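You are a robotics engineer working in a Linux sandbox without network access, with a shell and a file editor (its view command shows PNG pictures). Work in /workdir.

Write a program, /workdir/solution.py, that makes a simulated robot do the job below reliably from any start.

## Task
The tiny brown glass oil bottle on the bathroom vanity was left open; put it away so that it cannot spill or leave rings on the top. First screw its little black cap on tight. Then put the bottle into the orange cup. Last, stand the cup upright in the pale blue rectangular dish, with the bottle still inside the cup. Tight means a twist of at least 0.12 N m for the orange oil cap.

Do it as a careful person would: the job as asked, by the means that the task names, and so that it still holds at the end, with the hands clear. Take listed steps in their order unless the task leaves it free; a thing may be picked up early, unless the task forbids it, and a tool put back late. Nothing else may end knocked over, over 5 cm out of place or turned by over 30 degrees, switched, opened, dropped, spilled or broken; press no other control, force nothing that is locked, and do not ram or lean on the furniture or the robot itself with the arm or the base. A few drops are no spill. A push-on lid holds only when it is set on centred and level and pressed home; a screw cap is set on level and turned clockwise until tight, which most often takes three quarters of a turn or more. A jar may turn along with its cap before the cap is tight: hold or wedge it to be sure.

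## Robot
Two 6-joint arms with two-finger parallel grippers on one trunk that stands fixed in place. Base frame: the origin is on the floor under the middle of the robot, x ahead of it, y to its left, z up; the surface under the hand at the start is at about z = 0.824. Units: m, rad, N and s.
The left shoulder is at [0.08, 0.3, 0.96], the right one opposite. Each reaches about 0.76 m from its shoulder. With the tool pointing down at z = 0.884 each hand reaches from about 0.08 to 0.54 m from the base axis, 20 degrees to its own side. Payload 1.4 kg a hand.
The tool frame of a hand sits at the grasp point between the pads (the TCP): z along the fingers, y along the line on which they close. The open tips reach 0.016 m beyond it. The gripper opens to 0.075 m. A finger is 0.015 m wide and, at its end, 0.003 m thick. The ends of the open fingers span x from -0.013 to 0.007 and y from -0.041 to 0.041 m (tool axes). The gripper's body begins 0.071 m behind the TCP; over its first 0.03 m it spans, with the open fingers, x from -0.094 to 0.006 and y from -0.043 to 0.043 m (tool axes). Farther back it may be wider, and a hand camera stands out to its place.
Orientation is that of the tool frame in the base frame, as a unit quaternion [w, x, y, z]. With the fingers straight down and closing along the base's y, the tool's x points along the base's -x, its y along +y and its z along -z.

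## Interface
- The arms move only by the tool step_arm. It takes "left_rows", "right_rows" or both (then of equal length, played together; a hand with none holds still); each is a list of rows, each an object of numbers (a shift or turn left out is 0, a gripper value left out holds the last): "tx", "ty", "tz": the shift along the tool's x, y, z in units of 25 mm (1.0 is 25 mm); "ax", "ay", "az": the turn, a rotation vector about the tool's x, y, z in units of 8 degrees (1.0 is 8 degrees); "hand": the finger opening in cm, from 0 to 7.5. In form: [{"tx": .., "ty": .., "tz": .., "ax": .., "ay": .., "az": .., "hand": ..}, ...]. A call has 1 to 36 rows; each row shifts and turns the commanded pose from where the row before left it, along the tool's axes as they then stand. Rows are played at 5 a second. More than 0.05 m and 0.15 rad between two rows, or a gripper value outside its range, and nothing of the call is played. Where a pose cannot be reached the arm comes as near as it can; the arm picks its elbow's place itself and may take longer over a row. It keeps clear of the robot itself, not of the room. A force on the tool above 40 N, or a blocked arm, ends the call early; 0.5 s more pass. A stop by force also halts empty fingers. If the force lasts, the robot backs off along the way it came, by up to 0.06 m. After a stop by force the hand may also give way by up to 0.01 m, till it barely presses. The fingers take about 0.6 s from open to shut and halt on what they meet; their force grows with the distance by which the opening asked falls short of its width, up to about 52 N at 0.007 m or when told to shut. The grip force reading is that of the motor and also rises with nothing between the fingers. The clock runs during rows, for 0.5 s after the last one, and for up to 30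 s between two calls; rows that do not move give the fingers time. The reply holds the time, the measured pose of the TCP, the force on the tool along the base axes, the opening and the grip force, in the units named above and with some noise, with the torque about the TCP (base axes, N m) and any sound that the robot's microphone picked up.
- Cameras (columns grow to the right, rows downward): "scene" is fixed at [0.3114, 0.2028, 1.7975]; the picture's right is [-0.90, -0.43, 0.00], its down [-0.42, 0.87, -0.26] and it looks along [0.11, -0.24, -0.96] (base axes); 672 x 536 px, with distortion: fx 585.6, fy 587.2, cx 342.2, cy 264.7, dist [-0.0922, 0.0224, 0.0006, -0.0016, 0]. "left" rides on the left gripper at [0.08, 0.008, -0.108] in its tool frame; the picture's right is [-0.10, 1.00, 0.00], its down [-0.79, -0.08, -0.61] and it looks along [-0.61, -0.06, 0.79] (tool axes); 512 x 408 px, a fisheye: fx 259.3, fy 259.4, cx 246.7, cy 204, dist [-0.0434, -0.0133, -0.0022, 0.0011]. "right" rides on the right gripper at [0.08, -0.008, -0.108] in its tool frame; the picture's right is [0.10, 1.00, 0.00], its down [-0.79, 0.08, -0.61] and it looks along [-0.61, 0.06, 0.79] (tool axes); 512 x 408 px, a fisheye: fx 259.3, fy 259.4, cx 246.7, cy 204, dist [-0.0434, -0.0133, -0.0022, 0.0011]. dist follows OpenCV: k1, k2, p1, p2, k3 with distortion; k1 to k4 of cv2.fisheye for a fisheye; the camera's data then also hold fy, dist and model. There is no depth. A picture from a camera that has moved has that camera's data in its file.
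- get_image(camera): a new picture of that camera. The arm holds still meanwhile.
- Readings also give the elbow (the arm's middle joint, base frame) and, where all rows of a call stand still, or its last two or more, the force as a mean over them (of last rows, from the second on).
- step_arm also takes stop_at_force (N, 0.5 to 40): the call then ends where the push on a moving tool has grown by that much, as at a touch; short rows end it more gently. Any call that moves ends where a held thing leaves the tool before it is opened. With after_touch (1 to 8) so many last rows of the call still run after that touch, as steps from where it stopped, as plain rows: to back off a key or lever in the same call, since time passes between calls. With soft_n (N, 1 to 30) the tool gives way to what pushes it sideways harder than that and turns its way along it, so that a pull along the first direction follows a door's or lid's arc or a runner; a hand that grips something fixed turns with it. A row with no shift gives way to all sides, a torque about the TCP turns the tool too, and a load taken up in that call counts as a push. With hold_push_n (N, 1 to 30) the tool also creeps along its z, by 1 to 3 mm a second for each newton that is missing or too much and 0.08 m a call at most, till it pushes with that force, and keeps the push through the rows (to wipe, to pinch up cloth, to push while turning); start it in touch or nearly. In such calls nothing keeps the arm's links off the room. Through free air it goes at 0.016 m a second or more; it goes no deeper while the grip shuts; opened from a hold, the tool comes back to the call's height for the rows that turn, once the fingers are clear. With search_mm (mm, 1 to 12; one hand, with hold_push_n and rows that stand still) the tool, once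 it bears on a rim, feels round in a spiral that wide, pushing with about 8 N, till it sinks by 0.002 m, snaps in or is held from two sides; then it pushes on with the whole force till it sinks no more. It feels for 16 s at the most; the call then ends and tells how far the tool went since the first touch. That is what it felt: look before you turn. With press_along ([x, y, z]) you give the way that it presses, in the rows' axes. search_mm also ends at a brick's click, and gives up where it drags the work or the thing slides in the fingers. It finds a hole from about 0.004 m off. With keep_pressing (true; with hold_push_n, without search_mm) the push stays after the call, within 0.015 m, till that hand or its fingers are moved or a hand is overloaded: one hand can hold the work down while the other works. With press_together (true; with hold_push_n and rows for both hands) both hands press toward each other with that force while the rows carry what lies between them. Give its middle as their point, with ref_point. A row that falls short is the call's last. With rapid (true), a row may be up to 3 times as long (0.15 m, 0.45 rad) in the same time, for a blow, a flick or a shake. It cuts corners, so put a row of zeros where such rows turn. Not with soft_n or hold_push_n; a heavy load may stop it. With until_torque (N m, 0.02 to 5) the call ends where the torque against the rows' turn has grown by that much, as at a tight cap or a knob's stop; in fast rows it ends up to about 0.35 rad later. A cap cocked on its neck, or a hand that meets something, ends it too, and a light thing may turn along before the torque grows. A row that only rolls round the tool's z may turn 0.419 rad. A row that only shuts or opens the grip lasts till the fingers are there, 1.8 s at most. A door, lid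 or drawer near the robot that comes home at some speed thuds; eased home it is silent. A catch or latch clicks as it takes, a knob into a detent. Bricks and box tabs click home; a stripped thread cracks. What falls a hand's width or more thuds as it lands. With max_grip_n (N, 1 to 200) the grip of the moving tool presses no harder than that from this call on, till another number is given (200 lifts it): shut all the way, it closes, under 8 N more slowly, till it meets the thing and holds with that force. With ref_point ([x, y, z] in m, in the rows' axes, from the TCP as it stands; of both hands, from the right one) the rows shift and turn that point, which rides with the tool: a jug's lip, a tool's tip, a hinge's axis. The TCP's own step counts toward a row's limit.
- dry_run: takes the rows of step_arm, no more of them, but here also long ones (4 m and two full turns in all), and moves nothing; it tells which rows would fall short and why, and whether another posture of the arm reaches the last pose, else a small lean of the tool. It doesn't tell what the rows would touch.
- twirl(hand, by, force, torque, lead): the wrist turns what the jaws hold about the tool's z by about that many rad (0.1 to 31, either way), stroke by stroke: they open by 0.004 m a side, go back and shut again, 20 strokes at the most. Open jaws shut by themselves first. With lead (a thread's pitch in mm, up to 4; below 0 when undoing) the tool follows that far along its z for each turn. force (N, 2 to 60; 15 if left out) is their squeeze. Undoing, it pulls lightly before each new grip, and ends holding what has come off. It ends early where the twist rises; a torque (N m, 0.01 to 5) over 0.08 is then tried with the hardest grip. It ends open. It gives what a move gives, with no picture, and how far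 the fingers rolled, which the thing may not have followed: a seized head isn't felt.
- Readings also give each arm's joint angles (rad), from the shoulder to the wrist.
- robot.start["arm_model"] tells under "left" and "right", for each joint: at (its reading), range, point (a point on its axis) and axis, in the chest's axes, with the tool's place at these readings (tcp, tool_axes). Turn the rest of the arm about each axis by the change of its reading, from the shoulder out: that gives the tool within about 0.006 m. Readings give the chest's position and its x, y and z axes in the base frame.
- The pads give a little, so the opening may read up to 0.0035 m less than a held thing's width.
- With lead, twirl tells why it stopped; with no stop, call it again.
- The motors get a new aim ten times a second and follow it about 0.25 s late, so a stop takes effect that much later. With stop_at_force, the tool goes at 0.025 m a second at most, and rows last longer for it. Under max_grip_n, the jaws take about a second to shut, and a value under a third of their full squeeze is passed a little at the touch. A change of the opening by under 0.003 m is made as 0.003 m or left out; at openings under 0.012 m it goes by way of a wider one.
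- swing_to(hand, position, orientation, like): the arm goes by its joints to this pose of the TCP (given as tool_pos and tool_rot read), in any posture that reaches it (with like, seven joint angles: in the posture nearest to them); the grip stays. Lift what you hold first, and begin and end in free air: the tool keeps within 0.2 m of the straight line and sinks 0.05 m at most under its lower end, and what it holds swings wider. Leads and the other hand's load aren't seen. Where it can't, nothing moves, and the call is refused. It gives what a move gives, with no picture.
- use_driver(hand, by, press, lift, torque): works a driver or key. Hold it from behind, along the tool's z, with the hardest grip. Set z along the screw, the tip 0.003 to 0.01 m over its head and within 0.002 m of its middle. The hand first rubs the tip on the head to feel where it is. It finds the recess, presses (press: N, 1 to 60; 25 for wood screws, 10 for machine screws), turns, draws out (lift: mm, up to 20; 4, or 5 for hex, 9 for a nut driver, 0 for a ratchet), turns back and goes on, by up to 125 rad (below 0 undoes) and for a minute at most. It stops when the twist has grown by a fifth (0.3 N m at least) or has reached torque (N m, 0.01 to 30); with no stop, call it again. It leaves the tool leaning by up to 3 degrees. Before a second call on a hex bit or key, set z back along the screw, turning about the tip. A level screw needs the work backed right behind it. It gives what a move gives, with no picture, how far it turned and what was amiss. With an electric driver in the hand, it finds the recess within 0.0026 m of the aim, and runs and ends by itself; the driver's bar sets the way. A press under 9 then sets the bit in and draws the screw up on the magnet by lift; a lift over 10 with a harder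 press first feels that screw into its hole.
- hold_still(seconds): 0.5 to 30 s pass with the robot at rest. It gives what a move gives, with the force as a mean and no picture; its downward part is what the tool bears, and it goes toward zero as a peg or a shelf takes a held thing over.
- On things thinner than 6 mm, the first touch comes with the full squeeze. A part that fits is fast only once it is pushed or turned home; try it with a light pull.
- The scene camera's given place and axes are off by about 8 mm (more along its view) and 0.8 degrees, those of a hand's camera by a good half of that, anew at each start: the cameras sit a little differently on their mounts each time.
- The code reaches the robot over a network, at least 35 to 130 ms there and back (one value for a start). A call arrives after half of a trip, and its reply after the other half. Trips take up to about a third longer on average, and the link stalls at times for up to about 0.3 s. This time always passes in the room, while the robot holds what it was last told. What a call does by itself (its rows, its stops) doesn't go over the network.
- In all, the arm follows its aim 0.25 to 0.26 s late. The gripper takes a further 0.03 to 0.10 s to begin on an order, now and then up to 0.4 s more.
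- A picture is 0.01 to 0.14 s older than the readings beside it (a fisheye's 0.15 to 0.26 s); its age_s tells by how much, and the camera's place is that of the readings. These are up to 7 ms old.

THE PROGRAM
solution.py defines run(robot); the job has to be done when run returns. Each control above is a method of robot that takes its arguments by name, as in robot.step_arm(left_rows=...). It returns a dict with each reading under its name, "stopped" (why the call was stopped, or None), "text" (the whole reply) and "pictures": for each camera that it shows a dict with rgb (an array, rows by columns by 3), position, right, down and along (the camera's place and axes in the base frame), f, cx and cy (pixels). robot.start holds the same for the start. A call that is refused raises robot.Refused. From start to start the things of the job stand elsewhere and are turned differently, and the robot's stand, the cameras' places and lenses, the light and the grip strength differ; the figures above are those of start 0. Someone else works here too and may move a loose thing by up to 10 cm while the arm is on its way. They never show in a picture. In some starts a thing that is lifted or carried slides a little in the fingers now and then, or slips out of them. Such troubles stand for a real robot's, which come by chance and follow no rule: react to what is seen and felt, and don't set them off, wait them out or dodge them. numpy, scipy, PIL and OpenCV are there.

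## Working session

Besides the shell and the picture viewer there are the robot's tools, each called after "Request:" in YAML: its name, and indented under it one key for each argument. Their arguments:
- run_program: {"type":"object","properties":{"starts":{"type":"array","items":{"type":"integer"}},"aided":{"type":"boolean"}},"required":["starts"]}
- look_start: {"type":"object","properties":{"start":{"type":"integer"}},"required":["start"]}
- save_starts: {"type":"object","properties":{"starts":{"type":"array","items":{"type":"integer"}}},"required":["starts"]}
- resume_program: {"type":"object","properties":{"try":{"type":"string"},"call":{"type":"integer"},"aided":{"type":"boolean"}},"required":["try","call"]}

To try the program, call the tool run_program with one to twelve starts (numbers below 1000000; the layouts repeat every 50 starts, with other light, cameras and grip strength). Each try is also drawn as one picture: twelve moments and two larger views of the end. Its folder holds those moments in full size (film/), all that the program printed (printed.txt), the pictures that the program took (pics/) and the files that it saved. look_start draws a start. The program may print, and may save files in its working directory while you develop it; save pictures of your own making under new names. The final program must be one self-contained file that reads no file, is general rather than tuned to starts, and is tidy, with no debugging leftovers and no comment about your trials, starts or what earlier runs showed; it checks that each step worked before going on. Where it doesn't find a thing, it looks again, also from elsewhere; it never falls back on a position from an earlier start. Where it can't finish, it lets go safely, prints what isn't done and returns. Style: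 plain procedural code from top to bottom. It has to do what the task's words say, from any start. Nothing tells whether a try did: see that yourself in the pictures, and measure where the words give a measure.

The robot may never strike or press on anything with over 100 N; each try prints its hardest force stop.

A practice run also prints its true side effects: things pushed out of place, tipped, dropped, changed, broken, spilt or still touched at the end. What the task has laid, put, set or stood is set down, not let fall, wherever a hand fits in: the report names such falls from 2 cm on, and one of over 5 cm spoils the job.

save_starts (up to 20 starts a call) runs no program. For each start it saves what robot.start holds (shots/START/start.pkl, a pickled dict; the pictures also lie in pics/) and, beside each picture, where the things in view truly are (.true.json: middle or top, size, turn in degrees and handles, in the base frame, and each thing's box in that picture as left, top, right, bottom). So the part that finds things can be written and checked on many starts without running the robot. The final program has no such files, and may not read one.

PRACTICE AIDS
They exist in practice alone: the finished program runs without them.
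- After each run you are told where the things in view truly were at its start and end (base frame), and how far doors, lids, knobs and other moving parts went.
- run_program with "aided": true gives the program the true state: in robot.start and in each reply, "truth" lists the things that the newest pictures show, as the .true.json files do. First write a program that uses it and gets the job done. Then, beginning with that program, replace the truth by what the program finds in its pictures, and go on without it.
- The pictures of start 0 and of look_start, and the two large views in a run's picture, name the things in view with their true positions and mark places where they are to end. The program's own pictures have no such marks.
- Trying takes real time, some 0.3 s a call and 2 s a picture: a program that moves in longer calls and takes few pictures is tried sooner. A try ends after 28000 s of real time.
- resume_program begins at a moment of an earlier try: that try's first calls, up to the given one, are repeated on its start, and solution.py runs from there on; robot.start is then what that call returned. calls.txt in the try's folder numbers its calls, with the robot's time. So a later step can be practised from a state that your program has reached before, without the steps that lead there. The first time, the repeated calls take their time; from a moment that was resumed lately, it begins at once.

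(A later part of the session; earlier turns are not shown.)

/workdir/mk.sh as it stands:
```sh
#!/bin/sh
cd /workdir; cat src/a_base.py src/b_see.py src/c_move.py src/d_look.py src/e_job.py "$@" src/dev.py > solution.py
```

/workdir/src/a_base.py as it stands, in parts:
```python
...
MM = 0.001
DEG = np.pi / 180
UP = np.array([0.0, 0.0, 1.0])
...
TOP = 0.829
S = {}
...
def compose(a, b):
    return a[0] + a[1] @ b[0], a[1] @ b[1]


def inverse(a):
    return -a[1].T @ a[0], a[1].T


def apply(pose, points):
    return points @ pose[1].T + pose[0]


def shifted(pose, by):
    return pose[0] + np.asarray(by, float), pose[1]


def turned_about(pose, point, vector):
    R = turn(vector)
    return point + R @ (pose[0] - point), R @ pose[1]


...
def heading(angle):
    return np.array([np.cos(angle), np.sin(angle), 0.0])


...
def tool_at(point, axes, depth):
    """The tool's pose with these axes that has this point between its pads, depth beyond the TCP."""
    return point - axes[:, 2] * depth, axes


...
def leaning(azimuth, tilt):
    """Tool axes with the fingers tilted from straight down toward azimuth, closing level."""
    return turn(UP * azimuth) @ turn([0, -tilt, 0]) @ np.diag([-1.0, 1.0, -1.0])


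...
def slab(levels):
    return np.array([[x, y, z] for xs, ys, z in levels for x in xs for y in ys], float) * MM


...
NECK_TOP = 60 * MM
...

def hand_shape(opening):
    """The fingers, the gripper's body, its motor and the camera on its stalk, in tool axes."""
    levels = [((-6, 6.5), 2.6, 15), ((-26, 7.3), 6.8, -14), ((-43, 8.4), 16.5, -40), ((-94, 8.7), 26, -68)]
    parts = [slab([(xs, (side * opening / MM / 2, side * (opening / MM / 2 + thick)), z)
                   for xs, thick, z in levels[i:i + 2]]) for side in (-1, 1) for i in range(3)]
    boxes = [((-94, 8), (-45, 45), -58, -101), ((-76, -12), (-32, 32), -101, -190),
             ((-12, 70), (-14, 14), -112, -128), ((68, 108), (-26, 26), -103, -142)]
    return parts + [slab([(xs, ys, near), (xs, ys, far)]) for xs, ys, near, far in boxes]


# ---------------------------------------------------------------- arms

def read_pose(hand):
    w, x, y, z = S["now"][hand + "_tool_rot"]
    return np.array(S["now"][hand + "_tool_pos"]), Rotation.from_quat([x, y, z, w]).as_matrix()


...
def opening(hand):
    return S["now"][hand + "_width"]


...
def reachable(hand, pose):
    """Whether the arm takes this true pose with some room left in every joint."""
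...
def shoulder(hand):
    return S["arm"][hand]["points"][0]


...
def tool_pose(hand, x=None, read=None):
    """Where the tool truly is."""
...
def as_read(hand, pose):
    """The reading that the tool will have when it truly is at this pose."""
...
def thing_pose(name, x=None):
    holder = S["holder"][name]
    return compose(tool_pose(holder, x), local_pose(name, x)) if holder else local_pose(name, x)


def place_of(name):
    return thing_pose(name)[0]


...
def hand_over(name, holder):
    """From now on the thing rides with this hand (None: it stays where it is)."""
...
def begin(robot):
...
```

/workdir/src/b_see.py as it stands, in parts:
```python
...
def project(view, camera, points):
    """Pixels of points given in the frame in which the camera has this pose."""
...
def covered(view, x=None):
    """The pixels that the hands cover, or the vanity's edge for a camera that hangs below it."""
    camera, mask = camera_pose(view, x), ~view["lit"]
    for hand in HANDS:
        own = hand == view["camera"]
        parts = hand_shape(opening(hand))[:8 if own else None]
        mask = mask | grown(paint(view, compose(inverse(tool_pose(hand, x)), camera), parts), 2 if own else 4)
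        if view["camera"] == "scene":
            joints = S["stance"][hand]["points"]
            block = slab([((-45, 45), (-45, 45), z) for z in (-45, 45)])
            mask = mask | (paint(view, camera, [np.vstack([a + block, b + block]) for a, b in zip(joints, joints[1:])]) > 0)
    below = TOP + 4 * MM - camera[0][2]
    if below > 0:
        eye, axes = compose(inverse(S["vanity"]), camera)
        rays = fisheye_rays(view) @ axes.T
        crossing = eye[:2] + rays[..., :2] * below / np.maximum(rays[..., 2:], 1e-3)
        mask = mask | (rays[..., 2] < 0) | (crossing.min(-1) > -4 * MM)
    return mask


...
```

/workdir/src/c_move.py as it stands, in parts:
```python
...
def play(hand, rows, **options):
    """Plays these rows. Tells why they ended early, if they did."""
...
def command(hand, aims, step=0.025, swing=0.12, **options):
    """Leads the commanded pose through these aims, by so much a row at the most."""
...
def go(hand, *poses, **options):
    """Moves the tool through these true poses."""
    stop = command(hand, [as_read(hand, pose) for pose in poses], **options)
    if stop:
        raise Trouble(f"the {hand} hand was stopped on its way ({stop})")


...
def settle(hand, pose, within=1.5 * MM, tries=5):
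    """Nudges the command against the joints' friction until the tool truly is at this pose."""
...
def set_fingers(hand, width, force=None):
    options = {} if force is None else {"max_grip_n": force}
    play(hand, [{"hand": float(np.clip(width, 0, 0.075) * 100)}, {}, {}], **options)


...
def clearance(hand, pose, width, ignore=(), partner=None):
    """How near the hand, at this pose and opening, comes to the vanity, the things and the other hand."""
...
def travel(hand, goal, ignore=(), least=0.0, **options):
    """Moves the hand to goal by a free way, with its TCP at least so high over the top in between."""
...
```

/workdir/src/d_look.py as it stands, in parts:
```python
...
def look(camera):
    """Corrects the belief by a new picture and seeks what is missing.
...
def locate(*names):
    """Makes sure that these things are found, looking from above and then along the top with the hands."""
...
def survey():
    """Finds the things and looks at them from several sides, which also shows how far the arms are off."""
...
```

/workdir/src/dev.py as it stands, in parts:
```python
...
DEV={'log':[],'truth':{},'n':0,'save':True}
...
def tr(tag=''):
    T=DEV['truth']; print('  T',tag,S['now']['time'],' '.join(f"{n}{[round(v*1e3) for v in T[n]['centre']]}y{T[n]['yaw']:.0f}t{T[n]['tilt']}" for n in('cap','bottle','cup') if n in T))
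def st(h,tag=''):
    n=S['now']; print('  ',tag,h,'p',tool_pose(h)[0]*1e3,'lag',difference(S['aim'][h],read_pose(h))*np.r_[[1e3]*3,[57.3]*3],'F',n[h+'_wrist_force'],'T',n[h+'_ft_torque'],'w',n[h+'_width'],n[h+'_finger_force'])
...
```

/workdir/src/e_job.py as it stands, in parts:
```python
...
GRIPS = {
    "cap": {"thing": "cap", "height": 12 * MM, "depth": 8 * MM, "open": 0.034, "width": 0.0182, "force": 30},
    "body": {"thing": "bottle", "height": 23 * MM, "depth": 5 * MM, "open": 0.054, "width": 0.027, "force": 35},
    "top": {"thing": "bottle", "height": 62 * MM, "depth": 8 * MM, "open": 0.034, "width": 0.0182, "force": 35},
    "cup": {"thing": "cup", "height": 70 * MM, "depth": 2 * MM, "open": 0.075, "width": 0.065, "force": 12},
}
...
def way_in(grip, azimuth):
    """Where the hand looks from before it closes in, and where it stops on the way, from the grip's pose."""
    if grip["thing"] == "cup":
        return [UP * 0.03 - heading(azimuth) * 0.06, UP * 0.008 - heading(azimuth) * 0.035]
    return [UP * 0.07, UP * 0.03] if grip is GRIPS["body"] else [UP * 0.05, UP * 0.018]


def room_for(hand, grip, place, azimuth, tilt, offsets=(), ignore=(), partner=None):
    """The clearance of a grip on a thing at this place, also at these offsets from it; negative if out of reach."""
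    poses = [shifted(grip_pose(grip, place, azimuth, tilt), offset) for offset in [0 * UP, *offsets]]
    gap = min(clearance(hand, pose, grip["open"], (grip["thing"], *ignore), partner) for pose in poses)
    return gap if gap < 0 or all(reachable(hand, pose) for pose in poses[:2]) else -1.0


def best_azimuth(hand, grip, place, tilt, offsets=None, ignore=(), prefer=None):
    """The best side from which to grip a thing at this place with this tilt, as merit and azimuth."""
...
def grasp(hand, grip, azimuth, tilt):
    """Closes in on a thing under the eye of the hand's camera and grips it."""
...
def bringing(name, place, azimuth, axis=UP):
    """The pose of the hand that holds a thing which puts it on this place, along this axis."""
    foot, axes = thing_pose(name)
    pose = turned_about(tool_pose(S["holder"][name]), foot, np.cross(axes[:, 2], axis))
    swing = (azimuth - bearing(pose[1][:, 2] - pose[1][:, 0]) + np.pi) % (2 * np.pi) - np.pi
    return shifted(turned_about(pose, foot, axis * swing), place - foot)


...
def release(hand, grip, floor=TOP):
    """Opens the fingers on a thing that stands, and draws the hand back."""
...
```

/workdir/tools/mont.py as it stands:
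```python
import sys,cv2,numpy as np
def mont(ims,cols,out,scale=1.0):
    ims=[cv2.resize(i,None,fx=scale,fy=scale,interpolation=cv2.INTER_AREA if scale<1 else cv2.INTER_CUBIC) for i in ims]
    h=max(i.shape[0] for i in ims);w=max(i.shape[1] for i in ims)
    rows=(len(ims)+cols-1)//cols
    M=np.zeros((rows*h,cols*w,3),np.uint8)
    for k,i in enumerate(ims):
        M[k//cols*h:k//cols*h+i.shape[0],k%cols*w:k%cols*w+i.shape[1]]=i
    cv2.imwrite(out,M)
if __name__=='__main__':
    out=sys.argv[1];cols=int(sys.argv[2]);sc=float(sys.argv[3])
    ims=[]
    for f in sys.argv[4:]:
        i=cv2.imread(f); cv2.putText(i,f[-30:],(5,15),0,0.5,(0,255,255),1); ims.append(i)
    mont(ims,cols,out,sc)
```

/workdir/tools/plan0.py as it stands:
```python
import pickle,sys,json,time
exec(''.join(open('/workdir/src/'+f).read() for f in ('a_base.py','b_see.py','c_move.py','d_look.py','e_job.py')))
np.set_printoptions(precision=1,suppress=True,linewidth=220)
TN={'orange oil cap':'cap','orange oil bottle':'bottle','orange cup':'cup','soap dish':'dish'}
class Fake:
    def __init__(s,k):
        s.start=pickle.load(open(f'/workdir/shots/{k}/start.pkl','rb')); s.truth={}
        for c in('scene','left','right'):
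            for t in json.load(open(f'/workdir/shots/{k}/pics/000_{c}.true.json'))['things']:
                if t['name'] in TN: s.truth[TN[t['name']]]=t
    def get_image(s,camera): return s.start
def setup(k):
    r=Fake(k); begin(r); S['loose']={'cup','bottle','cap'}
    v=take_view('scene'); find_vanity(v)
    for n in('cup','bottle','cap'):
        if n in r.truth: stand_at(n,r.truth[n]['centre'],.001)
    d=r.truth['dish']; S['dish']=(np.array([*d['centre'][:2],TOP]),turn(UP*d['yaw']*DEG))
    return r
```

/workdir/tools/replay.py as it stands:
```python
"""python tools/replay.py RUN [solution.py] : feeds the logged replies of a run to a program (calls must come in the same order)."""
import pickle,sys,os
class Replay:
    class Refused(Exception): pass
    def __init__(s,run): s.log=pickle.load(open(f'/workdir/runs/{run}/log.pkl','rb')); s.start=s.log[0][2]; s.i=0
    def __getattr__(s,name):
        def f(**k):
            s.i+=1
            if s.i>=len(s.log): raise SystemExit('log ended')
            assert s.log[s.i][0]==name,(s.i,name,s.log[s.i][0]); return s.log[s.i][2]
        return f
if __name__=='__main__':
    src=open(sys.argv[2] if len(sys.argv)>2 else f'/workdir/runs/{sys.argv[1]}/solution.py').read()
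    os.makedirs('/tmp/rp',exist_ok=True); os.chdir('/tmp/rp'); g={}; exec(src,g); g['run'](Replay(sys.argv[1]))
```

View /tmp/m.png

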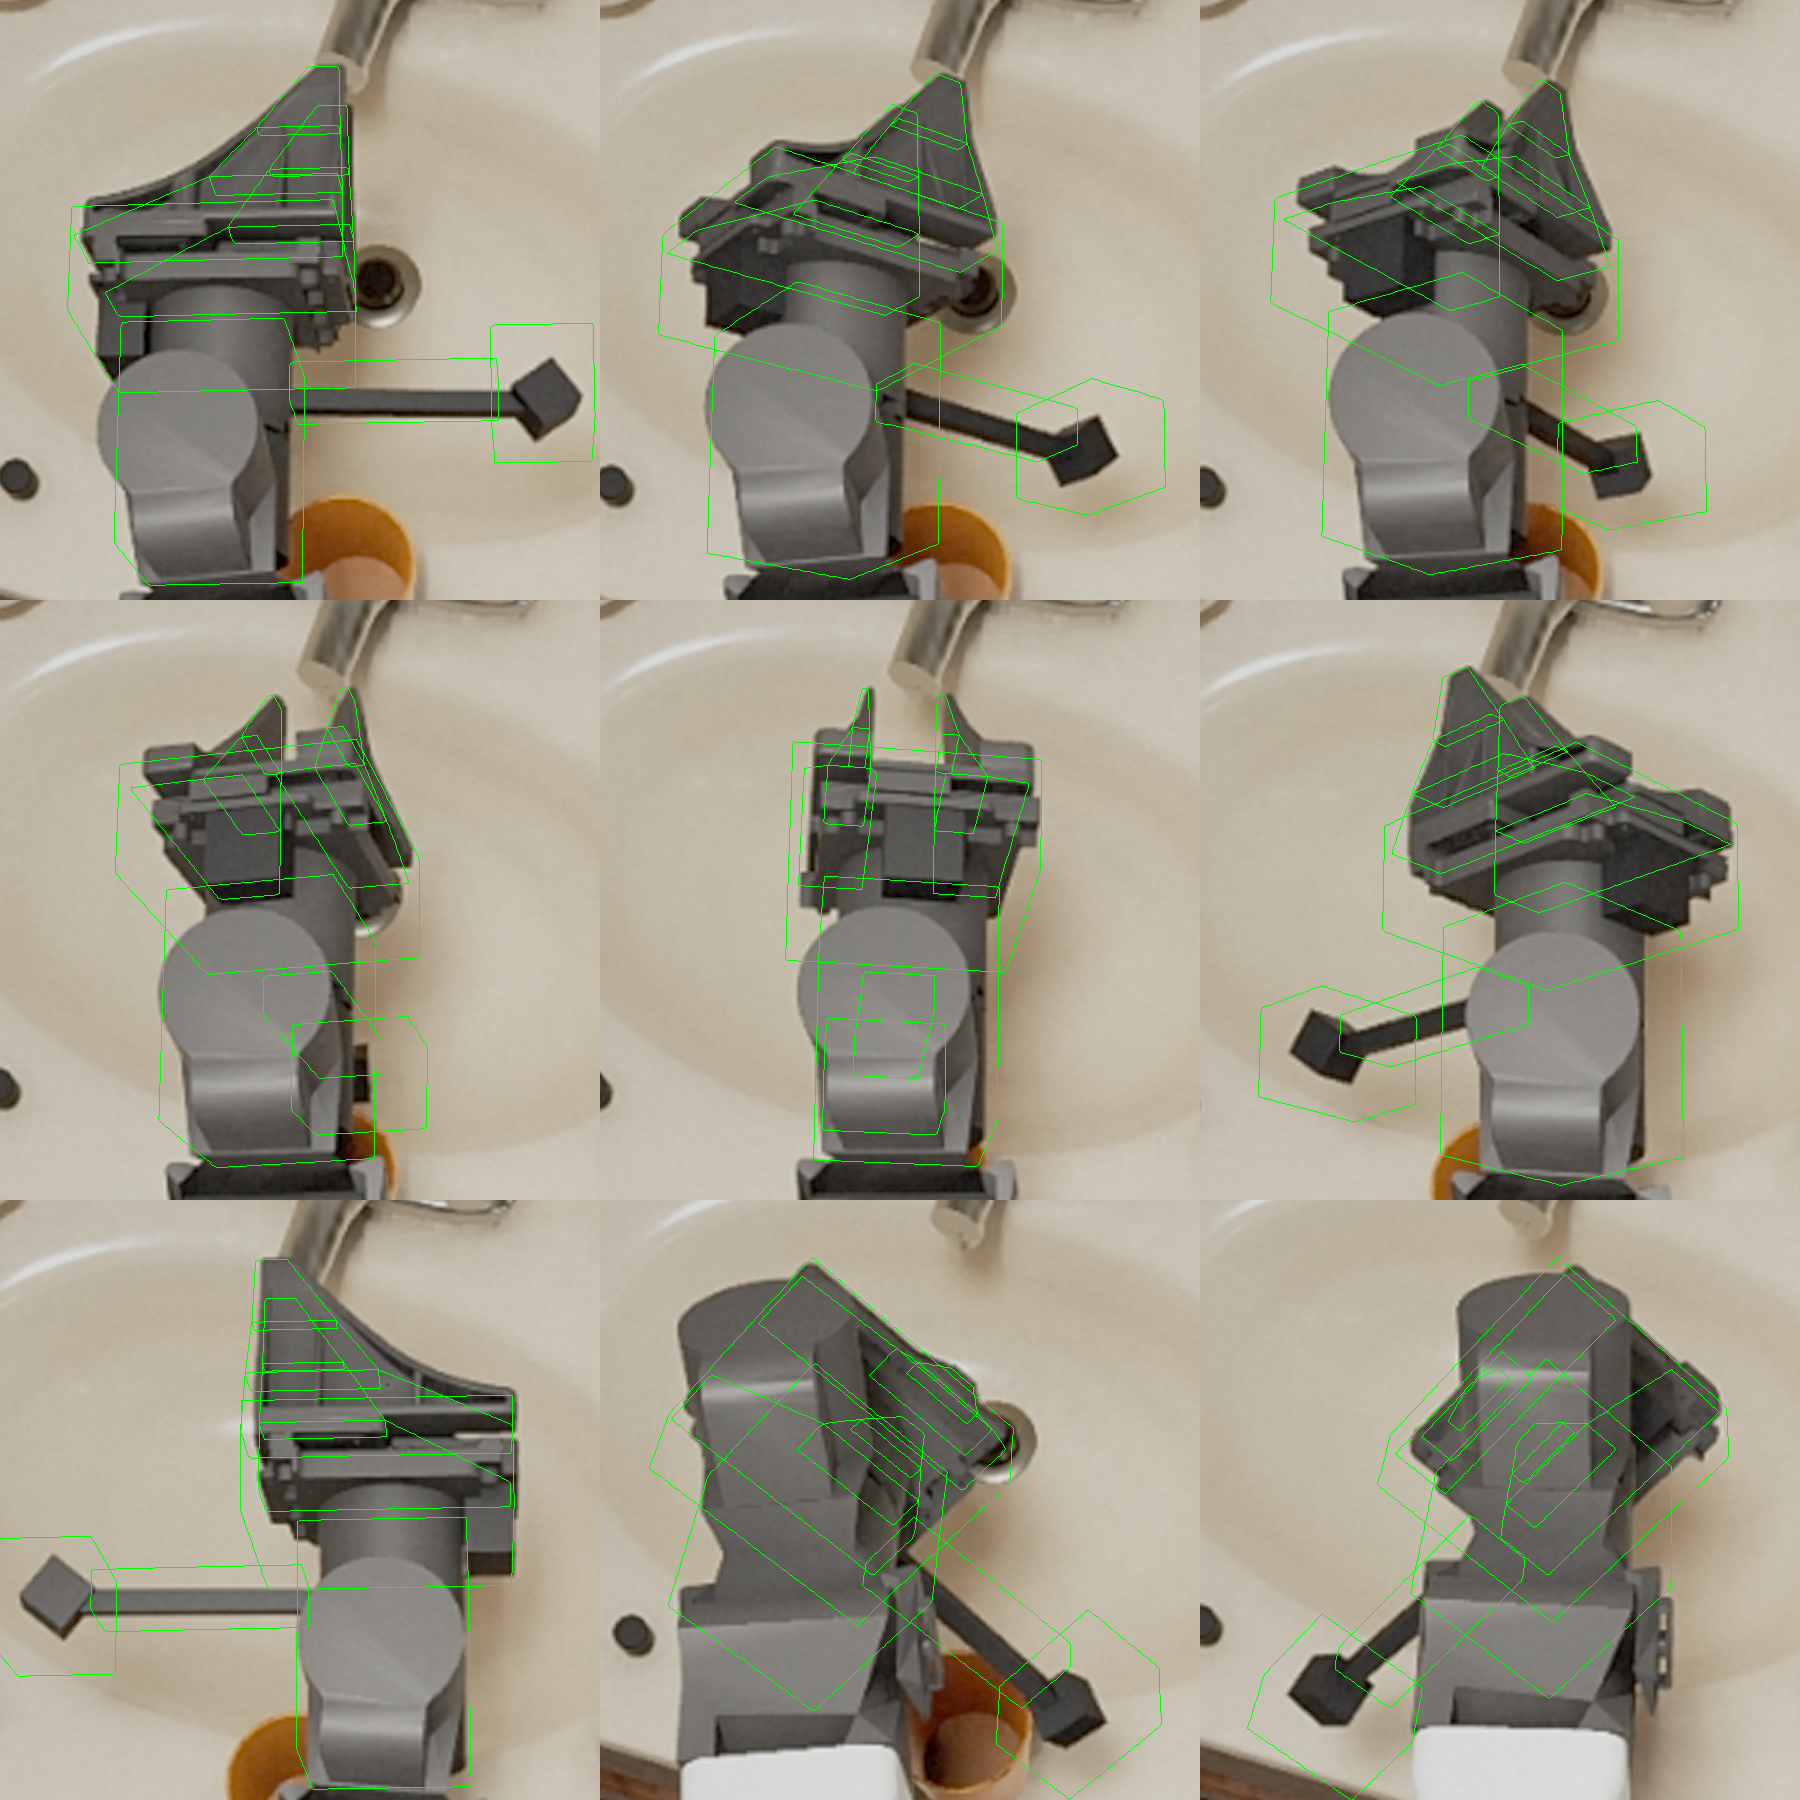

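```bash
cd /workdir; cat > /tmp/t.py <<'E'
exec(open('/workdir/tools/plan0.py').read())
D=pickle.load(open('/workdir/hull.pkl','rb'))
xs,ys,zs=np.arange(-110,120,1.5),np.arange(-60,60.1,1.5),np.arange(-150,25,1.5)
G=np.stack(np.meshgrid(xs,ys,zs,indexing='ij'),-1).astype(np.float32)*1e-3
keep=np.ones(G.shape[:3],bool)
for d in D[1:]:
    g=d['rgb'].astype(np.float32); br=g.mean(2)*((g[...,0]-g[...,2])>8)
    px=project(d['view'],d['rel'],G[keep]); v=map_coordinates(br,[px[:,1],px[:,0]],order=1)
    k=keep.copy(); k[keep]=v<125; keep=k
print(D[1]['w'])
for z in (14,8,2,-5,-14,-23,-32,-41,-47,-53,-56,-59,-62,-68,-74,-80,-89,-98,-107,-116,-125,-134):
    sl=keep[:,:,np.argmin(abs(zs-z))]; out=[]
    b=sl[xs<30]; 
    if b.any(): out.append('x %.0f..%.0f'%(xs[xs<30][b.any(1)].min(),xs[xs<30][b.any(1)].max()))
    for x in (-85,-70,-55,-40,-25,-10,2,50,80,90):
        r=sl[np.argmin(abs(xs-x))]
        if r.any(): out.append('%d:[%.0f %.0f]'%(x,ys[r].min(),ys[r].max()))
    c=sl[xs>60]
    if c.any(): out.append('camx %.0f..%.0f'%(xs[xs>60][c.any(1)].min(),xs[xs>60][c.any(1)].max()))
    print(z,' '.join(out))
E
python /tmp/t.py
```

```text
0.0294
14 x -8..6 2:[-20 16]
8 x -11..6 -10:[-20 16] 2:[-22 18]
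2 x -17..6 -10:[-24 18] 2:[-24 18]
-5 x -23..6 -10:[-27 22] 2:[-24 20]
-14 x -36..8 -25:[-26 28] -10:[-28 24] 2:[-26 21]
-23 x -46..8 -40:[-22 21] -25:[-32 30] -10:[-30 27] 2:[-30 26]
-32 x -64..8 -55:[-16 -6] -40:[-33 21] -25:[-34 34] -10:[-33 32] 2:[-33 28]
-41 x -74..8 -70:[-10 -6] -55:[-36 38] -40:[-36 36] -25:[-38 38] -10:[-38 33] 2:[-38 33]
-47 x -84..8 -85:[-30 26] -70:[-38 38] -55:[-39 38] -40:[-39 38] -25:[-40 38] -10:[-39 34] 2:[-39 34]
-53 x -90..7 -85:[-42 38] -70:[-42 38] -55:[-42 38] -40:[-42 38] -25:[-44 36] -10:[-42 36] 2:[-42 38]
-56 x -92..7 -85:[-42 38] -70:[-42 38] -55:[-42 38] -40:[-42 38] -25:[-44 38] -10:[-44 38] 2:[-42 38]
-59 x -92..7 -85:[-42 38] -70:[-44 38] -55:[-42 38] -40:[-44 38] -25:[-45 38] -10:[-45 38] 2:[-40 38]
-62 x -94..6 -85:[-44 38] -70:[-44 38] -55:[-42 38] -40:[-46 38] -25:[-46 38] -10:[-45 38] 2:[-39 38]
-68 x -95..7 -85:[-44 28] -70:[-44 38] -55:[-44 38] -40:[-50 38] -25:[-50 38] -10:[-46 38] 2:[-27 38]
-74 x -95..4 -85:[-45 36] -70:[-44 38] -55:[-44 38] -40:[-51 38] -25:[-50 38] -10:[-40 40] 2:[-20 30]
-80 x -94..4 -85:[-44 34] -70:[-44 36] -55:[-44 38] -40:[-52 38] -25:[-44 39] -10:[-42 40] 2:[-24 22]
-89 x -94..-5 -85:[-22 24] -70:[-40 32] -55:[-45 32] -40:[-48 32] -25:[-30 32] -10:[-24 14]
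-98 x -92..-5 -85:[-22 18] -70:[-45 26] -55:[-51 26] -40:[-54 30] -25:[-56 18]
-107 x -90..4 -85:[-24 14] -70:[-45 12] -55:[-54 26] -40:[-57 26] -25:[-57 21] -10:[-52 -34] 2:[-40 -40]
-116 x -84..26 -85:[-14 -6] -70:[-46 26] -55:[-56 32] -40:[-58 32] -25:[-58 20] -10:[-34 -3] 2:[-34 -2] 80:[-2 16] 90:[-4 18] camx 73..94
-125 x -88..30 -85:[-16 18] -70:[-36 33] -55:[-56 38] -40:[-56 36] -25:[-56 24] -10:[-10 10] 2:[-3 10] 50:[0 10] 80:[-4 16] 90:[-4 18] camx 61..98
-134 x -90..-10 -85:[-24 15] -70:[-44 30] -55:[-52 38] -40:[-52 34] -25:[-52 22] -10:[-2 6] 80:[0 0] camx 80..86
```

```bash
cd /workdir; python - <<'E'
s=open('src/a_base.py').read()
old=s[s.index('def hand_shape(opening):'):s.index('# ---------------------------------------------------------------- arms')]
new='''def hand_shape(opening):
    """The fingers, the gripper's body, its motors and the camera on its stalk, in tool axes."""
    levels = [((-6, 6.5), 2.6, 15), ((-28, 7.3), 7, -14), ((-47, 8), 17, -38), ((-66, 8), 22, -50), ((-94, 8), 26, -58)]
    parts = [slab([(xs, (side * opening / MM / 2, side * (opening / MM / 2 + thick)), z)
                   for xs, thick, z in levels[i:i + 2]]) for side in (-1, 1) for i in range(4)]
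    wide = max(43, opening / MM / 2 + 27)
    boxes = [((-94, 7), (-wide, wide), -57, -72), ((-94, 6), (-43, 43), -72, -88), ((-94, -76), (-20, 20), -88, -110),
             ((-78, -10), (-34, 34), -88, -190), ((-12, 72), (-14, 14), -116, -130), ((69, 101), (-22, 22), -105, -139)]
    return parts + [slab([(xs, ys, near), (xs, ys, far)]) for xs, ys, near, far in boxes]


'''
open('src/a_base.py','w').write(s.replace(old,new))
s=open('src/b_see.py').read()
s=s.replace("hand_shape(opening(hand))[:8 if own else None]","hand_shape(opening(hand))[:10 if own else None]")
open('src/b_see.py','w').write(s)
E
cat > /tmp/t.py <<'E'
exec(open('/workdir/tools/plan0.py').read())
setup(12); print(S['arm']['right']['range'], S['arm']['right']['at'])
def dense(w):
    pts=[]
    for part in hand_shape(w):
        block=part.reshape(2,2,2,3)
        for axis in range(3):
            low,high=block.take([0],axis),block.take([1],axis)
            block=np.concatenate([low+(high-low)*t for t in np.linspace(0,1,int(np.linalg.norm(high-low,axis=-1).max()/.003)+2)],axis)
        m=np.ones(block.shape[:3],bool); m[1:-1,1:-1,1:-1]=0; pts.append(block[m])
    return np.vstack(pts)
A,B=dense(.026),dense(.028); tree=cKDTree(A); B=B[::2]
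rel=np.arange(0,-181,-15); print('rel az    ',rel)
for ht,h,dp in ((75,.017,.008),(80,.017,.008),(85,.017,.008),(90,.017,.008)):
    hp=tool_at(UP*h,leaning(0,ht*DEG),dp); print('holder',ht,h,dp)
    for t in (0,10,20,30,40,50):
        print('   t %3d '%t,' '.join('%4d'%min(30,1e3*tree.query(apply(compose(inverse(hp),tool_at(UP*.064,leaning(a*DEG,t*DEG),.009)),B),distance_upper_bound=.03)[0].min()) for a in rel))
print('max holder tilt by distance (rows) and azimuth off radial (cols 0,-15,-30,-45,-60,-70)')
for d in (.36,.40,.44,.48,.52,.56,.60):
    p=shoulder('right')*[1,1,0]+heading(.7)*d+UP*(TOP+.017)
    print(d,[max([t for t in range(60,96) if reachable('right',tool_at(p,leaning(.7+a*DEG,t*DEG),.008))] or [0]) for a in (0,-15,-30,-45,-60,-70)])
E
python /tmp/t.py
```

```text
[[-2.6  3. ]
 [-1.5  2.1]
 [ 0.   3.1]
 [-1.5  1.5]
 [ 0.   3.1]
 [-2.1  2.1]] [0.2 0.5 1.6 1.  1.6 0.2]
rel az     [   0  -15  -30  -45  -60  -75  -90 -105 -120 -135 -150 -165 -180]
holder 75 0.017 0.008
   t   0    10    7    5    6    4    2    3    0    0    0    0    0    0
   t  10    11    8    3    1    0    1    2    0    0    0    0    0    0
   t  20     2    0    0    0    0    0    1    1    0    0    0    2    8
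   t  30     0    0    0    0    0    0    0    3    4    5    7    8   11
   t  40     0    0    0    0    0    0    0    4    5    6    7    9   12
   t  50     0    0    0    0    0    0    0    6    6    5    7   10   13
holder 80 0.017 0.008
   t   0    14   11    9    9   10    9    9    1    0    0    0    0    0
   t  10    14   11    9    8    7    7    8    5    0    0    0    1    4
   t  20    14    8    2    1    2    2    5    8    7    6    8   11   14
   t  30     0    0    0    0    0    0    4    9    8   10   10   12   15
   t  40     0    0    0    0    0    0    4    9    8    9   11   13   16
   t  50     0    0    0    0    0    0    4    9    8    8   10   13   16
holder 85 0.017 0.008
   t   0    17   14   12   12   13   12   12    9    1    0    0    0    0
   t  10    17   14   12   11   13   13   12   11    9    7    7    9   14
   t  20    17   14   12    9    8   10   12   11   12   13   13   15   17
   t  30     4    4    2    2    1    5   13   11   11   13   14   16   18
   t  40     0    0    0    0    0    1   13   12   11   12   14   16   19
   t  50     0    0    0    0    0    1   13   12   11   11   13   16   19
holder 90 0.017 0.008
   t   0    19   17   15   15   16   15   15   15    9    5    4    6    9
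   t  10    19   17   15   14   15   16   15   14   16   16   16   18   20
   t  20    19   17   15   14   15   16   15   14   15   16   17   18   20
   t  30    14   13   11    9   10   14   16   14   14   16   17   19   21
   t  40     0    0    1    1    3   10   16   14   14   15   17   19   22
   t  50     0    0    0    0    0    8   16   15   14   14   16   18   21
max holder tilt by distance (rows) and azimuth off radial (cols 0,-15,-30,-45,-60,-70)
0.36 [74, 75, 79, 85, 83, 76]
0.4 [76, 77, 81, 86, 85, 80]
0.44 [79, 80, 83, 87, 89, 83]
0.48 [82, 83, 86, 89, 90, 83]
0.52 [86, 86, 89, 91, 92, 83]
0.56 [89, 90, 92, 94, 93, 83]
0.6 [94, 95, 95, 95, 95, 84]
```

```bash
cd /workdir
sed -i 's/"body": {"thing": "bottle", "height": 23 \* MM, "depth": 5 \* MM/"body": {"thing": "bottle", "height": 19 * MM, "depth": 7 * MM/' src/e_job.py
cat > exp/x4.py <<'E'
def rel():
    r=compose(inverse(thing_pose('bottle')),thing_pose('cap')); T=DEV['truth']
    print('   rel',r[0]*1e3,'tilt',r[1][:2,2]/DEG,'bottle tilt',thing_pose('bottle')[1][:2,2]/DEG,'TRUE',(np.array(T['cap']['centre'])-T['bottle']['centre'])*1e3+[0,0,21.5],T['cap']['tilt'],T['bottle']['tilt'])
def run(robot):
    begin(robot); S['loose']={'cup','bottle','cap'}
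    survey(); locate('cap'); print(S['vanity'][0], apply(inverse(S['vanity']),place_of('bottle')))
    G=GRIPS['body']
    for az in (0,5,-5,-10,-15):
        gap=room_for('right',G,place_of('bottle'),az*DEG,85*DEG,way_in(G,az*DEG)); print(az,gap)
        if gap>.012: break
    grasp('right',G,az*DEG,85*DEG); look('right'); st('right'); tr()
    C=GRIPS['cap']; h='left'
    for tilt in np.arange(25,60,5)*DEG:
        m,a=best_azimuth(h,C,place_of('cap'),tilt,[UP*.125,UP*.05])
        if m>.005: break
    grasp(h,C,a,tilt); st(h); tr()
    go(h,shifted(tool_pose(h),UP*.025),step=.008); look(h)
    a=(az-97)*DEG
    neck=lambda up,off=0*UP:bringing('cap',apply(thing_pose('bottle'),UP*(NECK_TOP+up))+off,a,thing_pose('bottle')[1][:,2])
    print('gaps',[clearance(h,neck(u),.018,('bottle',)) for u in(.03,.008,-.008)])
    travel(h,neck(.03),least=.12); look(h); look('right'); rel()
    go(h,neck(.008),step=.005); settle(h,neck(.008)); look(h); look('right'); rel()
    off=np.array([.002,.001,0])*(DEV.get('off',1))
    settle(h,neck(.004,off),.0008); rel(); st(h)
    down=list(map(float,-UP@read_pose(h)[1]))
    print(play(h,[{}]*5,hold_push_n=6,search_mm=5,press_along=down)); rel(); st(h); st('right'); tr()
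    S['aim'][h]=read_pose(h)
    look(h); look('right'); rel()
    a0=(az-45)*DEG
    for k in range(14):
        p0=tool_pose(h); c=thing_pose('cap') if k==0 else thing_pose('bottle'); off=S['aim'][h][0]-read_pose(h)[0]
        for d in (15,30,45,60) if k else (10,20):
            stop=command(h,[shifted(as_read(h,turned_about(p0,c[0],-c[1][:,2]*d*DEG)),-UP*.002)],swing=.05,until_torque=.15); 
            if d in(20,60) or stop: st(h,f'a{d}'); tr()
            if stop: break
        set_fingers(h,.03)
        if k==0: hand_over('cap','right')
        g=lambda a:tool_at(apply(thing_pose('bottle'),UP*.064),leaning(a,20*DEG),.008)
        if stop and DEV.get('stops'): break
        if stop: DEV['stops']=1
        go(h,g(a0-55*DEG),g(a0-30*DEG),g(a0)); settle(h,g(a0)); set_fingers(h,0,40); st(h,'gripped'); tr()
    go(h,shifted(tool_pose(h),UP*.05),step=.008); look(h); look('right'); rel()
    release('right',G); look('right'); tr()
E
./mk.sh exp/x4.py
```

```text
(no output)
```

Request:
run_program:
  starts: [12]
  aided: true

```text
start 12: the program ran to its end; ended at 317 s after 169 calls; force stops 0; side effects: none; picture: runs/012_start12/film.png
truly, at the start (base frame, m): orange oil bottle middle [0.388, -0.002, 0.858], turned 43.0 degrees; orange cup middle [0.503, 0.081, 0.872], turned -47.0 degrees; soap dish middle [0.45, -0.136, 0.839], turned 46.0 degrees; curling iron middle [0.508, -0.355, 0.843], turned -45.0 degrees; hair dryer cord middle [0.432, -0.401, 0.927]; coil hair tie middle [0.401, -0.394, 0.974], turned 35.0 degrees; curling iron clamp middle [0.542, -0.389, 0.861], turned to -0.0 degrees (shut 0.0, open 20.0); curling iron cord middle [0.525, -0.306, 0.719]; water spray trigger middle [0.607, -0.275, 0.96], turned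 to -0.0 degrees (shut 0.0, open 22.0); fuchsia lipstick middle [0.378, -0.449, 0.995], turned -45.0 degrees; glass ring dish middle [0.453, -0.445, 0.985], turned -45.0 degrees; water spray bottle middle [0.636, -0.291, 0.917], turned -120.0 degrees; fuchsia lipstick cap middle [0.378, -0.449, 1.02], turned -45.0 degrees; orange oil cap middle [0.643, 0.205, 0.837], turned -45.0 degrees; coil hair tie middle [0.393, -0.495, 0.974], turned -5.0 degrees; toilet flush lever middle [0.439, -0.482, 0.728], turned to -0.0 degrees (shut 0.0, open 32.0)
truly, at the end (base frame, m): orange oil bottle middle [0.39, -0.034, 0.858], turned 35.0 degrees; orange cup middle [0.503, 0.081, 0.872], turned -47.0 degrees; soap dish middle [0.45, -0.136, 0.839], turned 46.0 degrees; curling iron switch middle [0.465, -0.312, 0.866], slid to 0.0 (shut 0.0, open 0.012); water spray trigger middle [0.607, -0.275, 0.96], turned to -0.0 degrees (shut 0.0, open 22.0); curling iron middle [0.508, -0.355, 0.843], turned -45.0 degrees; coil hair tie middle [0.401, -0.394, 0.974], turned 35.0 degrees; curling iron cord middle [0.525, -0.306, 0.719]; hair dryer cord middle [0.432, -0.401, 0.927]; water spray bottle middle [0.636, -0.291, 0.917], turned -120.0 degrees; curling iron clamp middle [0.542, -0.389, 0.861], turned to -0.0 degrees (shut 0.0, open 20.0); sink stopper middle [0.704, -0.022, 0.711], slid to 0.0 (shut 0.0, open 0.006); beard wash bottle middle [0.716, -0.26, 0.899], turned -155.0 degrees; fuchsia lipstick middle [0.378, -0.449, 0.995], turned -45.0 degrees; beard wash pump middle [0.713, -0.253, 0.997], slid to -0.0 (shut 0.0, open 0.014); glass ring dish middle [0.453, -0.445, 0.985], turned -45.0 degrees
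truly, parts that move: curling iron clamp turns from 0 (shut) to 20 (open) degrees: -0 at the start, -0 to -0 on the way, -0 at the end; water spray trigger turns from 0 (shut) to 22 (open) degrees: -0 at the start, -0 to -0 on the way, -0 at the end; toilet flush lever turns from 0 (shut) to 32 (open) degrees: -0 at the start, -0 to -0 on the way, -0 at the end; curling iron switch slides from 0 (shut) to 12 (open) mm: 0 at the start, 0 to 0 on the way, 0 at the end; black claw clip jaw turns from 0 (shut) to 45 (open) degrees: -0 at the start, -0 to -0 on the way, -0 at the end; hair dryer switch slides from 0 (shut) to 18 (open) mm: 0 at the start, 0 to 0 on the way, 0 at the end; sink stopper slides from 0 (shut) to 6 (open) mm: 0 at the start, 0 to 0 on the way, 0 at the end; beard wash pump slides from 0 (shut) to 14 (open) mm: -0 at the start, -0 to -0 on the way, -0 at the end
7 cap[384, 10, 886]y-160t69 bottle[387, -36, 859]y34t3 cup[503, 81, 872]y-47t0
   a60 left p [402.28   3.16 863.01] lag [ -9.11 -26.77  20.52  -5.86   0.76  -4.42] F [-0.9, 2.9, 5.5] T [-0.11, 0.03, 0.16] w 0.0 38.8
  T  238.3 cap[384, 10, 886]y-160t69 bottle[389, -22, 859]y38t3 cup[503, 81, 872]y-47t0
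   gripped left p [378.75 -27.03 897.39] lag [-16.98 -70.4   83.79 -20.06  -4.83  -8.46] F [8.1, 5.1, -5.0] T [0.11, 0.03, 0.09] w 0.0 38.6
  T  255.9 cap[384, 10, 886]y-160t69 bottle[387, -36, 861]y34t5 cup[503, 81, 872]y-47t0
   a60 left p [387.46 -10.19 888.  ] lag [ -1.57 -16.6    7.79  -3.69  -0.22  -3.27] F [-4.6, 5.4, 8.1] T [-0.09, 0.04, 0.09] w 0.0 39.2
  T  266.0 cap[384, 10, 886]y-160t69 bottle[388, -26, 859]y37t4 cup[503, 81, 872]y-47t0
   gripped left p [379.05 -18.77 884.42] lag [-11.36 -76.33  74.34 -19.78  -4.01  -7.74] F [4.6, 10.1, -4.2] T [0.19, 0.02, -0.01] w 0.0 37.2
  T  282.5 cap[384, 10, 886]y-160t69 bottle[387, -36, 859]y34t4 cup[503, 81, 872]y-47t0
   !! 151 step_arm ['stopped in row 3 (left hand): the torque grew by the amount asked; the commanded pose is now the measured one']
   a30 left p [382.59  -3.9  876.19] lag [0. 0. 0. 0. 0. 0.] F [0.8, -1.8, 0.6] T [-0.01, -0.11, 0.04] w 0.0 37.6
  T  286.6 cap[384, 10, 886]y-160t69 bottle[389, -29, 860]y36t4 cup[503, 81, 872]y-47t0
   gripped left p [383.12 -34.   900.69] lag [-0.63  1.37 -0.75  0.24  0.62  0.11] F [0.6, 0.0, -0.7] T [-0.01, -0.1, 0.08] w 0.0109 34.5
  T  301.3 cap[384, 10, 886]y-160t69 bottle[389, -32, 859]y35t4 cup[503, 81, 872]y-47t0
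   !! 162 step_arm ['stopped in row 6 (left hand): the torque grew by the amount asked; the commanded pose is now the measured one']
   a45 left p [384.17 -31.9  899.94] lag [0. 0. 0. 0. 0. 0.] F [2.0, -2.5, 1.2] T [0.06, 0.04, 0.05] w 0.0096 39.4
  T  307.8 cap[384, 10, 886]y-160t69 bottle[389, -32, 859]y35t4 cup[503, 81, 872]y-47t0
 pic25 left fingers:0.84/1.00 | cap[ -1.2 -31.4   0.8]t12/69 bottle[-4.2 -0.  -0.5]t3/4 cup[-2.8 -3.3 -0.3]t0/0 0.1s
 pic26 right fingers:0.27/0.66! cup:1.00/0.43 cap:0.00/0.25! | cap[ -1.1 -33.2   1.3]t12/69 bottle[-4.2 -2.   0. ]t3/4 cup[-2.7 -3.4 -0.3]t0/0 0.5s
   rel [-2.12  7.83 50.5 ] tilt [-4.87  7.37] bottle tilt [-0.67  3.33] TRUE [-5.  42.  48.5] 69 4
 pic27 right fingers:0.80/0.90 cup:0.99/1.00 bottle:0.77/1.00 cap:0.06/0.24! | cap[ -5.5 -57.2  59.4]t18/69 bottle[-3.1 -1.7  0.5]t0/0 cup[-2.8 -3.3 -0.3]t0/0 0.4s
  T  316.3 cap[384, 10, 886]y-160t69 bottle[390, -34, 858]y35t0 cup[503, 81, 872]y-47t0
```

```bash
cd /workdir; sed -n '13,52p' runs/012_start12/printed.txt | cut -c1-250; python tools/mont.py /tmp/m.png 3 0.6 runs/012_start12/o019.jpg runs/012_start12/o021.jpg runs/012_start12/o023.jpg runs/012_start12/o020.jpg runs/012_start12/o022.jpg runs/012_start12/o024.jpg
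```

```text
0 0.013974011408979026
 pic9 right fingers:0.87/1.00 cup:0.98/1.00 bottle:0.78/1.00 cap:0.96/1.00 | cap[-1.4 -3.8 -0.2]t0/0 bottle[-2.2 -2.3  0.5]t0/0 cup[-1.9 -3.4 -0.3]t0/0 0.2s
 pic10 scene cup:0.72/1.00 bottle:0.94/0.88 cap:1.00/1.00 | cap[-1.3 -3.7 -0.2]t0/0 bottle[-2.1 -2.2  0.5]t0/0 cup[-1.9 -3.4 -0.3]t0/0 0.2s
 pic11 right fingers:0.91/0.98 cup:1.00/0.64 bottle:0.59/0.85 | cap[-1.3 -3.4 -0.2]t0/0 bottle[-2.  -1.9  0.5]t0/0 cup[-1.8 -3.  -0.3]t0/0 0.3s
 pic12 right fingers:0.46/0.76 cup:1.00/0.36 bottle:0.84/0.78 | cap[-1.5 -3.6 -0.2]t0/0 bottle[-2.1 -2.1  0.6]t0/0 cup[-2.  -3.2 -0.3]t0/0 0.3s
 pic13 right fingers:0.52/0.68 cup:0.99/0.48 bottle:0.92/0.51 | cap[-1.7 -3.9 -0.2]t0/0 bottle[-2.8 -2.6 -0.4]t0/0 cup[-2.2 -3.4 -0.3]t0/0 0.3s
    right p [378.5   -3.51 849.77] lag [-1.95  1.48 -0.57 -0.06 -0.09 -0.01] F [0.4, -1.0, 0.8] T [0.0, -0.01, 0.04] w 0.0271 31.6
  T  48.4 cap[643, 205, 837]y-45t0 bottle[388, -1, 859]y43t0 cup[503, 81, 872]y-47t0
 pic14 left fingers:0.83/1.00 cap:1.00/0.81 | cap[-2.5 -3.1 -0.2]t0/0 bottle[-2.2 -2.1 -1. ]t0/0 cup[-2.8 -2.9 -0.3]t0/0 0.1s
 pic15 scene cup:0.73/1.00 bottle:0.91/0.44 | cap[-2.4 -3.1 -0.2]t0/0 bottle[-2.2 -2.1 -1. ]t0/0 cup[-2.8 -2.9 -0.3]t0/0 0.1s
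 pic16 left fingers:0.86/1.00 cap:1.00/0.75 | cap[-3.1 -2.8 -0.2]t0/0 bottle[-2.5 -1.8 -1. ]t0/0 cup[-3.2 -2.6 -0.3]t0/0 0.1s
 pic17 left fingers:0.86/0.97 cap:1.00/0.54 | cap[-3.  -2.4 -0.2]t0/0 bottle[-2.5 -1.5 -1. ]t0/0 cup[-3.2 -2.4 -0.3]t0/0 0.1s
    left p [634.71 201.28 846.98] lag [ 0.47  1.31 -3.53  0.1   0.26  0.01] F [-9.6, 0.1, 1.1] T [-0.06, -0.06, 0.02] w 0.0182 29.6
  T  68.6 cap[643, 203, 838]y-46t1 bottle[388, -1, 859]y43t0 cup[503, 81, 872]y-47t0
 pic18 left fingers:0.73/0.87 cap:1.00/0.56 | cap[-3.1 -3.2  1. ]t2/2 bottle[-2.5 -1.4 -1. ]t0/0 cup[-3.2 -2.5 -0.3]t0/0 0.1s
gaps [np.float64(0.03500052872972619), np.float64(0.021823890667006848), np.float64(0.013852613021426948)]
 pic19 left fingers:0.79/0.87 cup:0.78/0.26 bottle:0.79/0.50 cap:0.96/0.50 | cap[-2.6 -1.5  1.6]t1/2 bottle[-2.5 -1.8 -1. ]t0/0 cup[-2.9 -2.9 -0.3]t0/0 0.1s
 pic20 right fingers:0.59/0.65 cup:0.99/0.47 bottle:0.94/0.38 | cap[-2.5 -1.7  1.5]t1/2 bottle[-3.6 -1.9 -0.4]t0/0 cup[-2.9 -3.1 -0.3]t0/0 0.2s
   rel [ 7.14  4.28 94.4 ] tilt [-0.45 -0.35] bottle tilt [-0.04  0.01] TRUE [ 6.   4.  92.5] 2 0
 pic21 left fingers:0.75/0.87 cup:0.67/0.29 bottle:0.68/0.56 cap:0.77/0.50 | cap[-2.1 -2.1  0.7]t0/2 bottle[-2.4 -1.9 -1.4]t0/0 cup[-2.7 -3.1 -0.3]t0/0 0.2s
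 pic22 right fingers:0.61/0.63 cup:0.99/0.47 bottle:0.84/0.23 | cap[-2.1 -2.2  0.6]t0/2 bottle[-3.8 -1.9 -0.5]t0/0 cup[-2.8 -3.3 -0.3]t0/0 0.2s
   rel [ 0.82  0.72 68.66] tilt [-0.15 -0.33] bottle tilt [-0.18  0.01] TRUE [-1.   1.  67.5] 2 0
   rel [-1.61 -1.06 65.07] tilt [0.34 0.55] bottle tilt [-0.23 -0.12] TRUE [-3.  -1.  63.5] 1 0
    left p [384.51   0.86 911.13] lag [-0.89  0.79 -4.24  0.01  0.39 -0.13] F [-0.2, -1.7, 1.2] T [0.1, 0.01, 0.07] w 0.0182 29.4
   !! 65 step_arm ['the left tool went since the first touch: [-0.0007, 0.0067, -0.0025]']
None
   rel [-0.73  3.67 57.47] tilt [-5.15  8.32] bottle tilt [-0.24 -0.22] TRUE [-2.   3.  57.5] 11 0
    left p [384.16   7.52 902.74] lag [-0.89 -6.41  4.66  7.52  6.12  2.19] F [1.4, -2.2, 8.8] T [-0.07, -0.01, 0.05] w 0.0182 29.9
    right p [379.3   -3.31 848.81] lag [-2.15  1.28 -0.27 -0.29 -0.09  0.25] F [0.6, -0.7, -0.1] T [-0.01, 0.04, -0.04] w 0.0271 31.6
  T  101.0 cap[386, 2, 895]y-136t11 bottle[388, -1, 859]y43t0 cup[503, 81, 872]y-47t0
 pic23 left fingers:0.72/0.86 cup:0.38/0.27! bottle:0.69/0.42 | cap[-2.3 -1.3  0.8]t10/11 bottle[-2.3 -2.3 -1.6]t0/0 cup[-2.8 -3.2 -0.3]t0/0 0.2s
   search left cup [578.46   6.71 829.  ] 0.5
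 pic24 right fingers:0.59/0.63 cup:0.99/0.48 | cap[-2.3 -1.4  0.8]t10/11 bottle[-3.6 -2.2 -0.8]t0/0 cup[-2.8 -3.3 -0.3]t0/0 0.2s
   rel [ 0.18  2.74 59.23] tilt [-5.4   8.41] bottle tilt [-0.21 -0.11] TRUE [-2.   3.  57.5] 11 0
   a20 left p [384.95   7.12 902.39] lag [ 0.21 -0.83  0.82  0.81 -0.13 -1.16] F [-4.8, 0.3, 7.7] T [-0.06, -0.05, 0.07] w 0.0182 29.0
  T  105.0 cap[387, 3, 895]y-154t12 bottle[388, -1, 858]y43t0 cup[503, 81, 872]y-47t0
   !! 71 step_arm ['heard: thud, thud, thud, thud']
   gripped left p [379.33  -6.5  886.9 ] lag [ -2.26 -61.37  69.45 -16.58  -5.05  -6.07] F [6.5, 3.8, -3.3] T [0.24, -0.04, 0.0] w 0.0 22.7
  T  122.1 cap[384, 10, 886]y-160t69 bottle[388, -24, 859]y37t2 cup[503, 81, 872]y-47t0
   a60 left p [387.36  22.79 857.04] lag [  7.88 -33.57  28.88  -7.85  -2.86  -3.81] F [-3.8, 6.9, 2.1] T [-0.13, -0.05, 0.1] w 0.0 22.3
```

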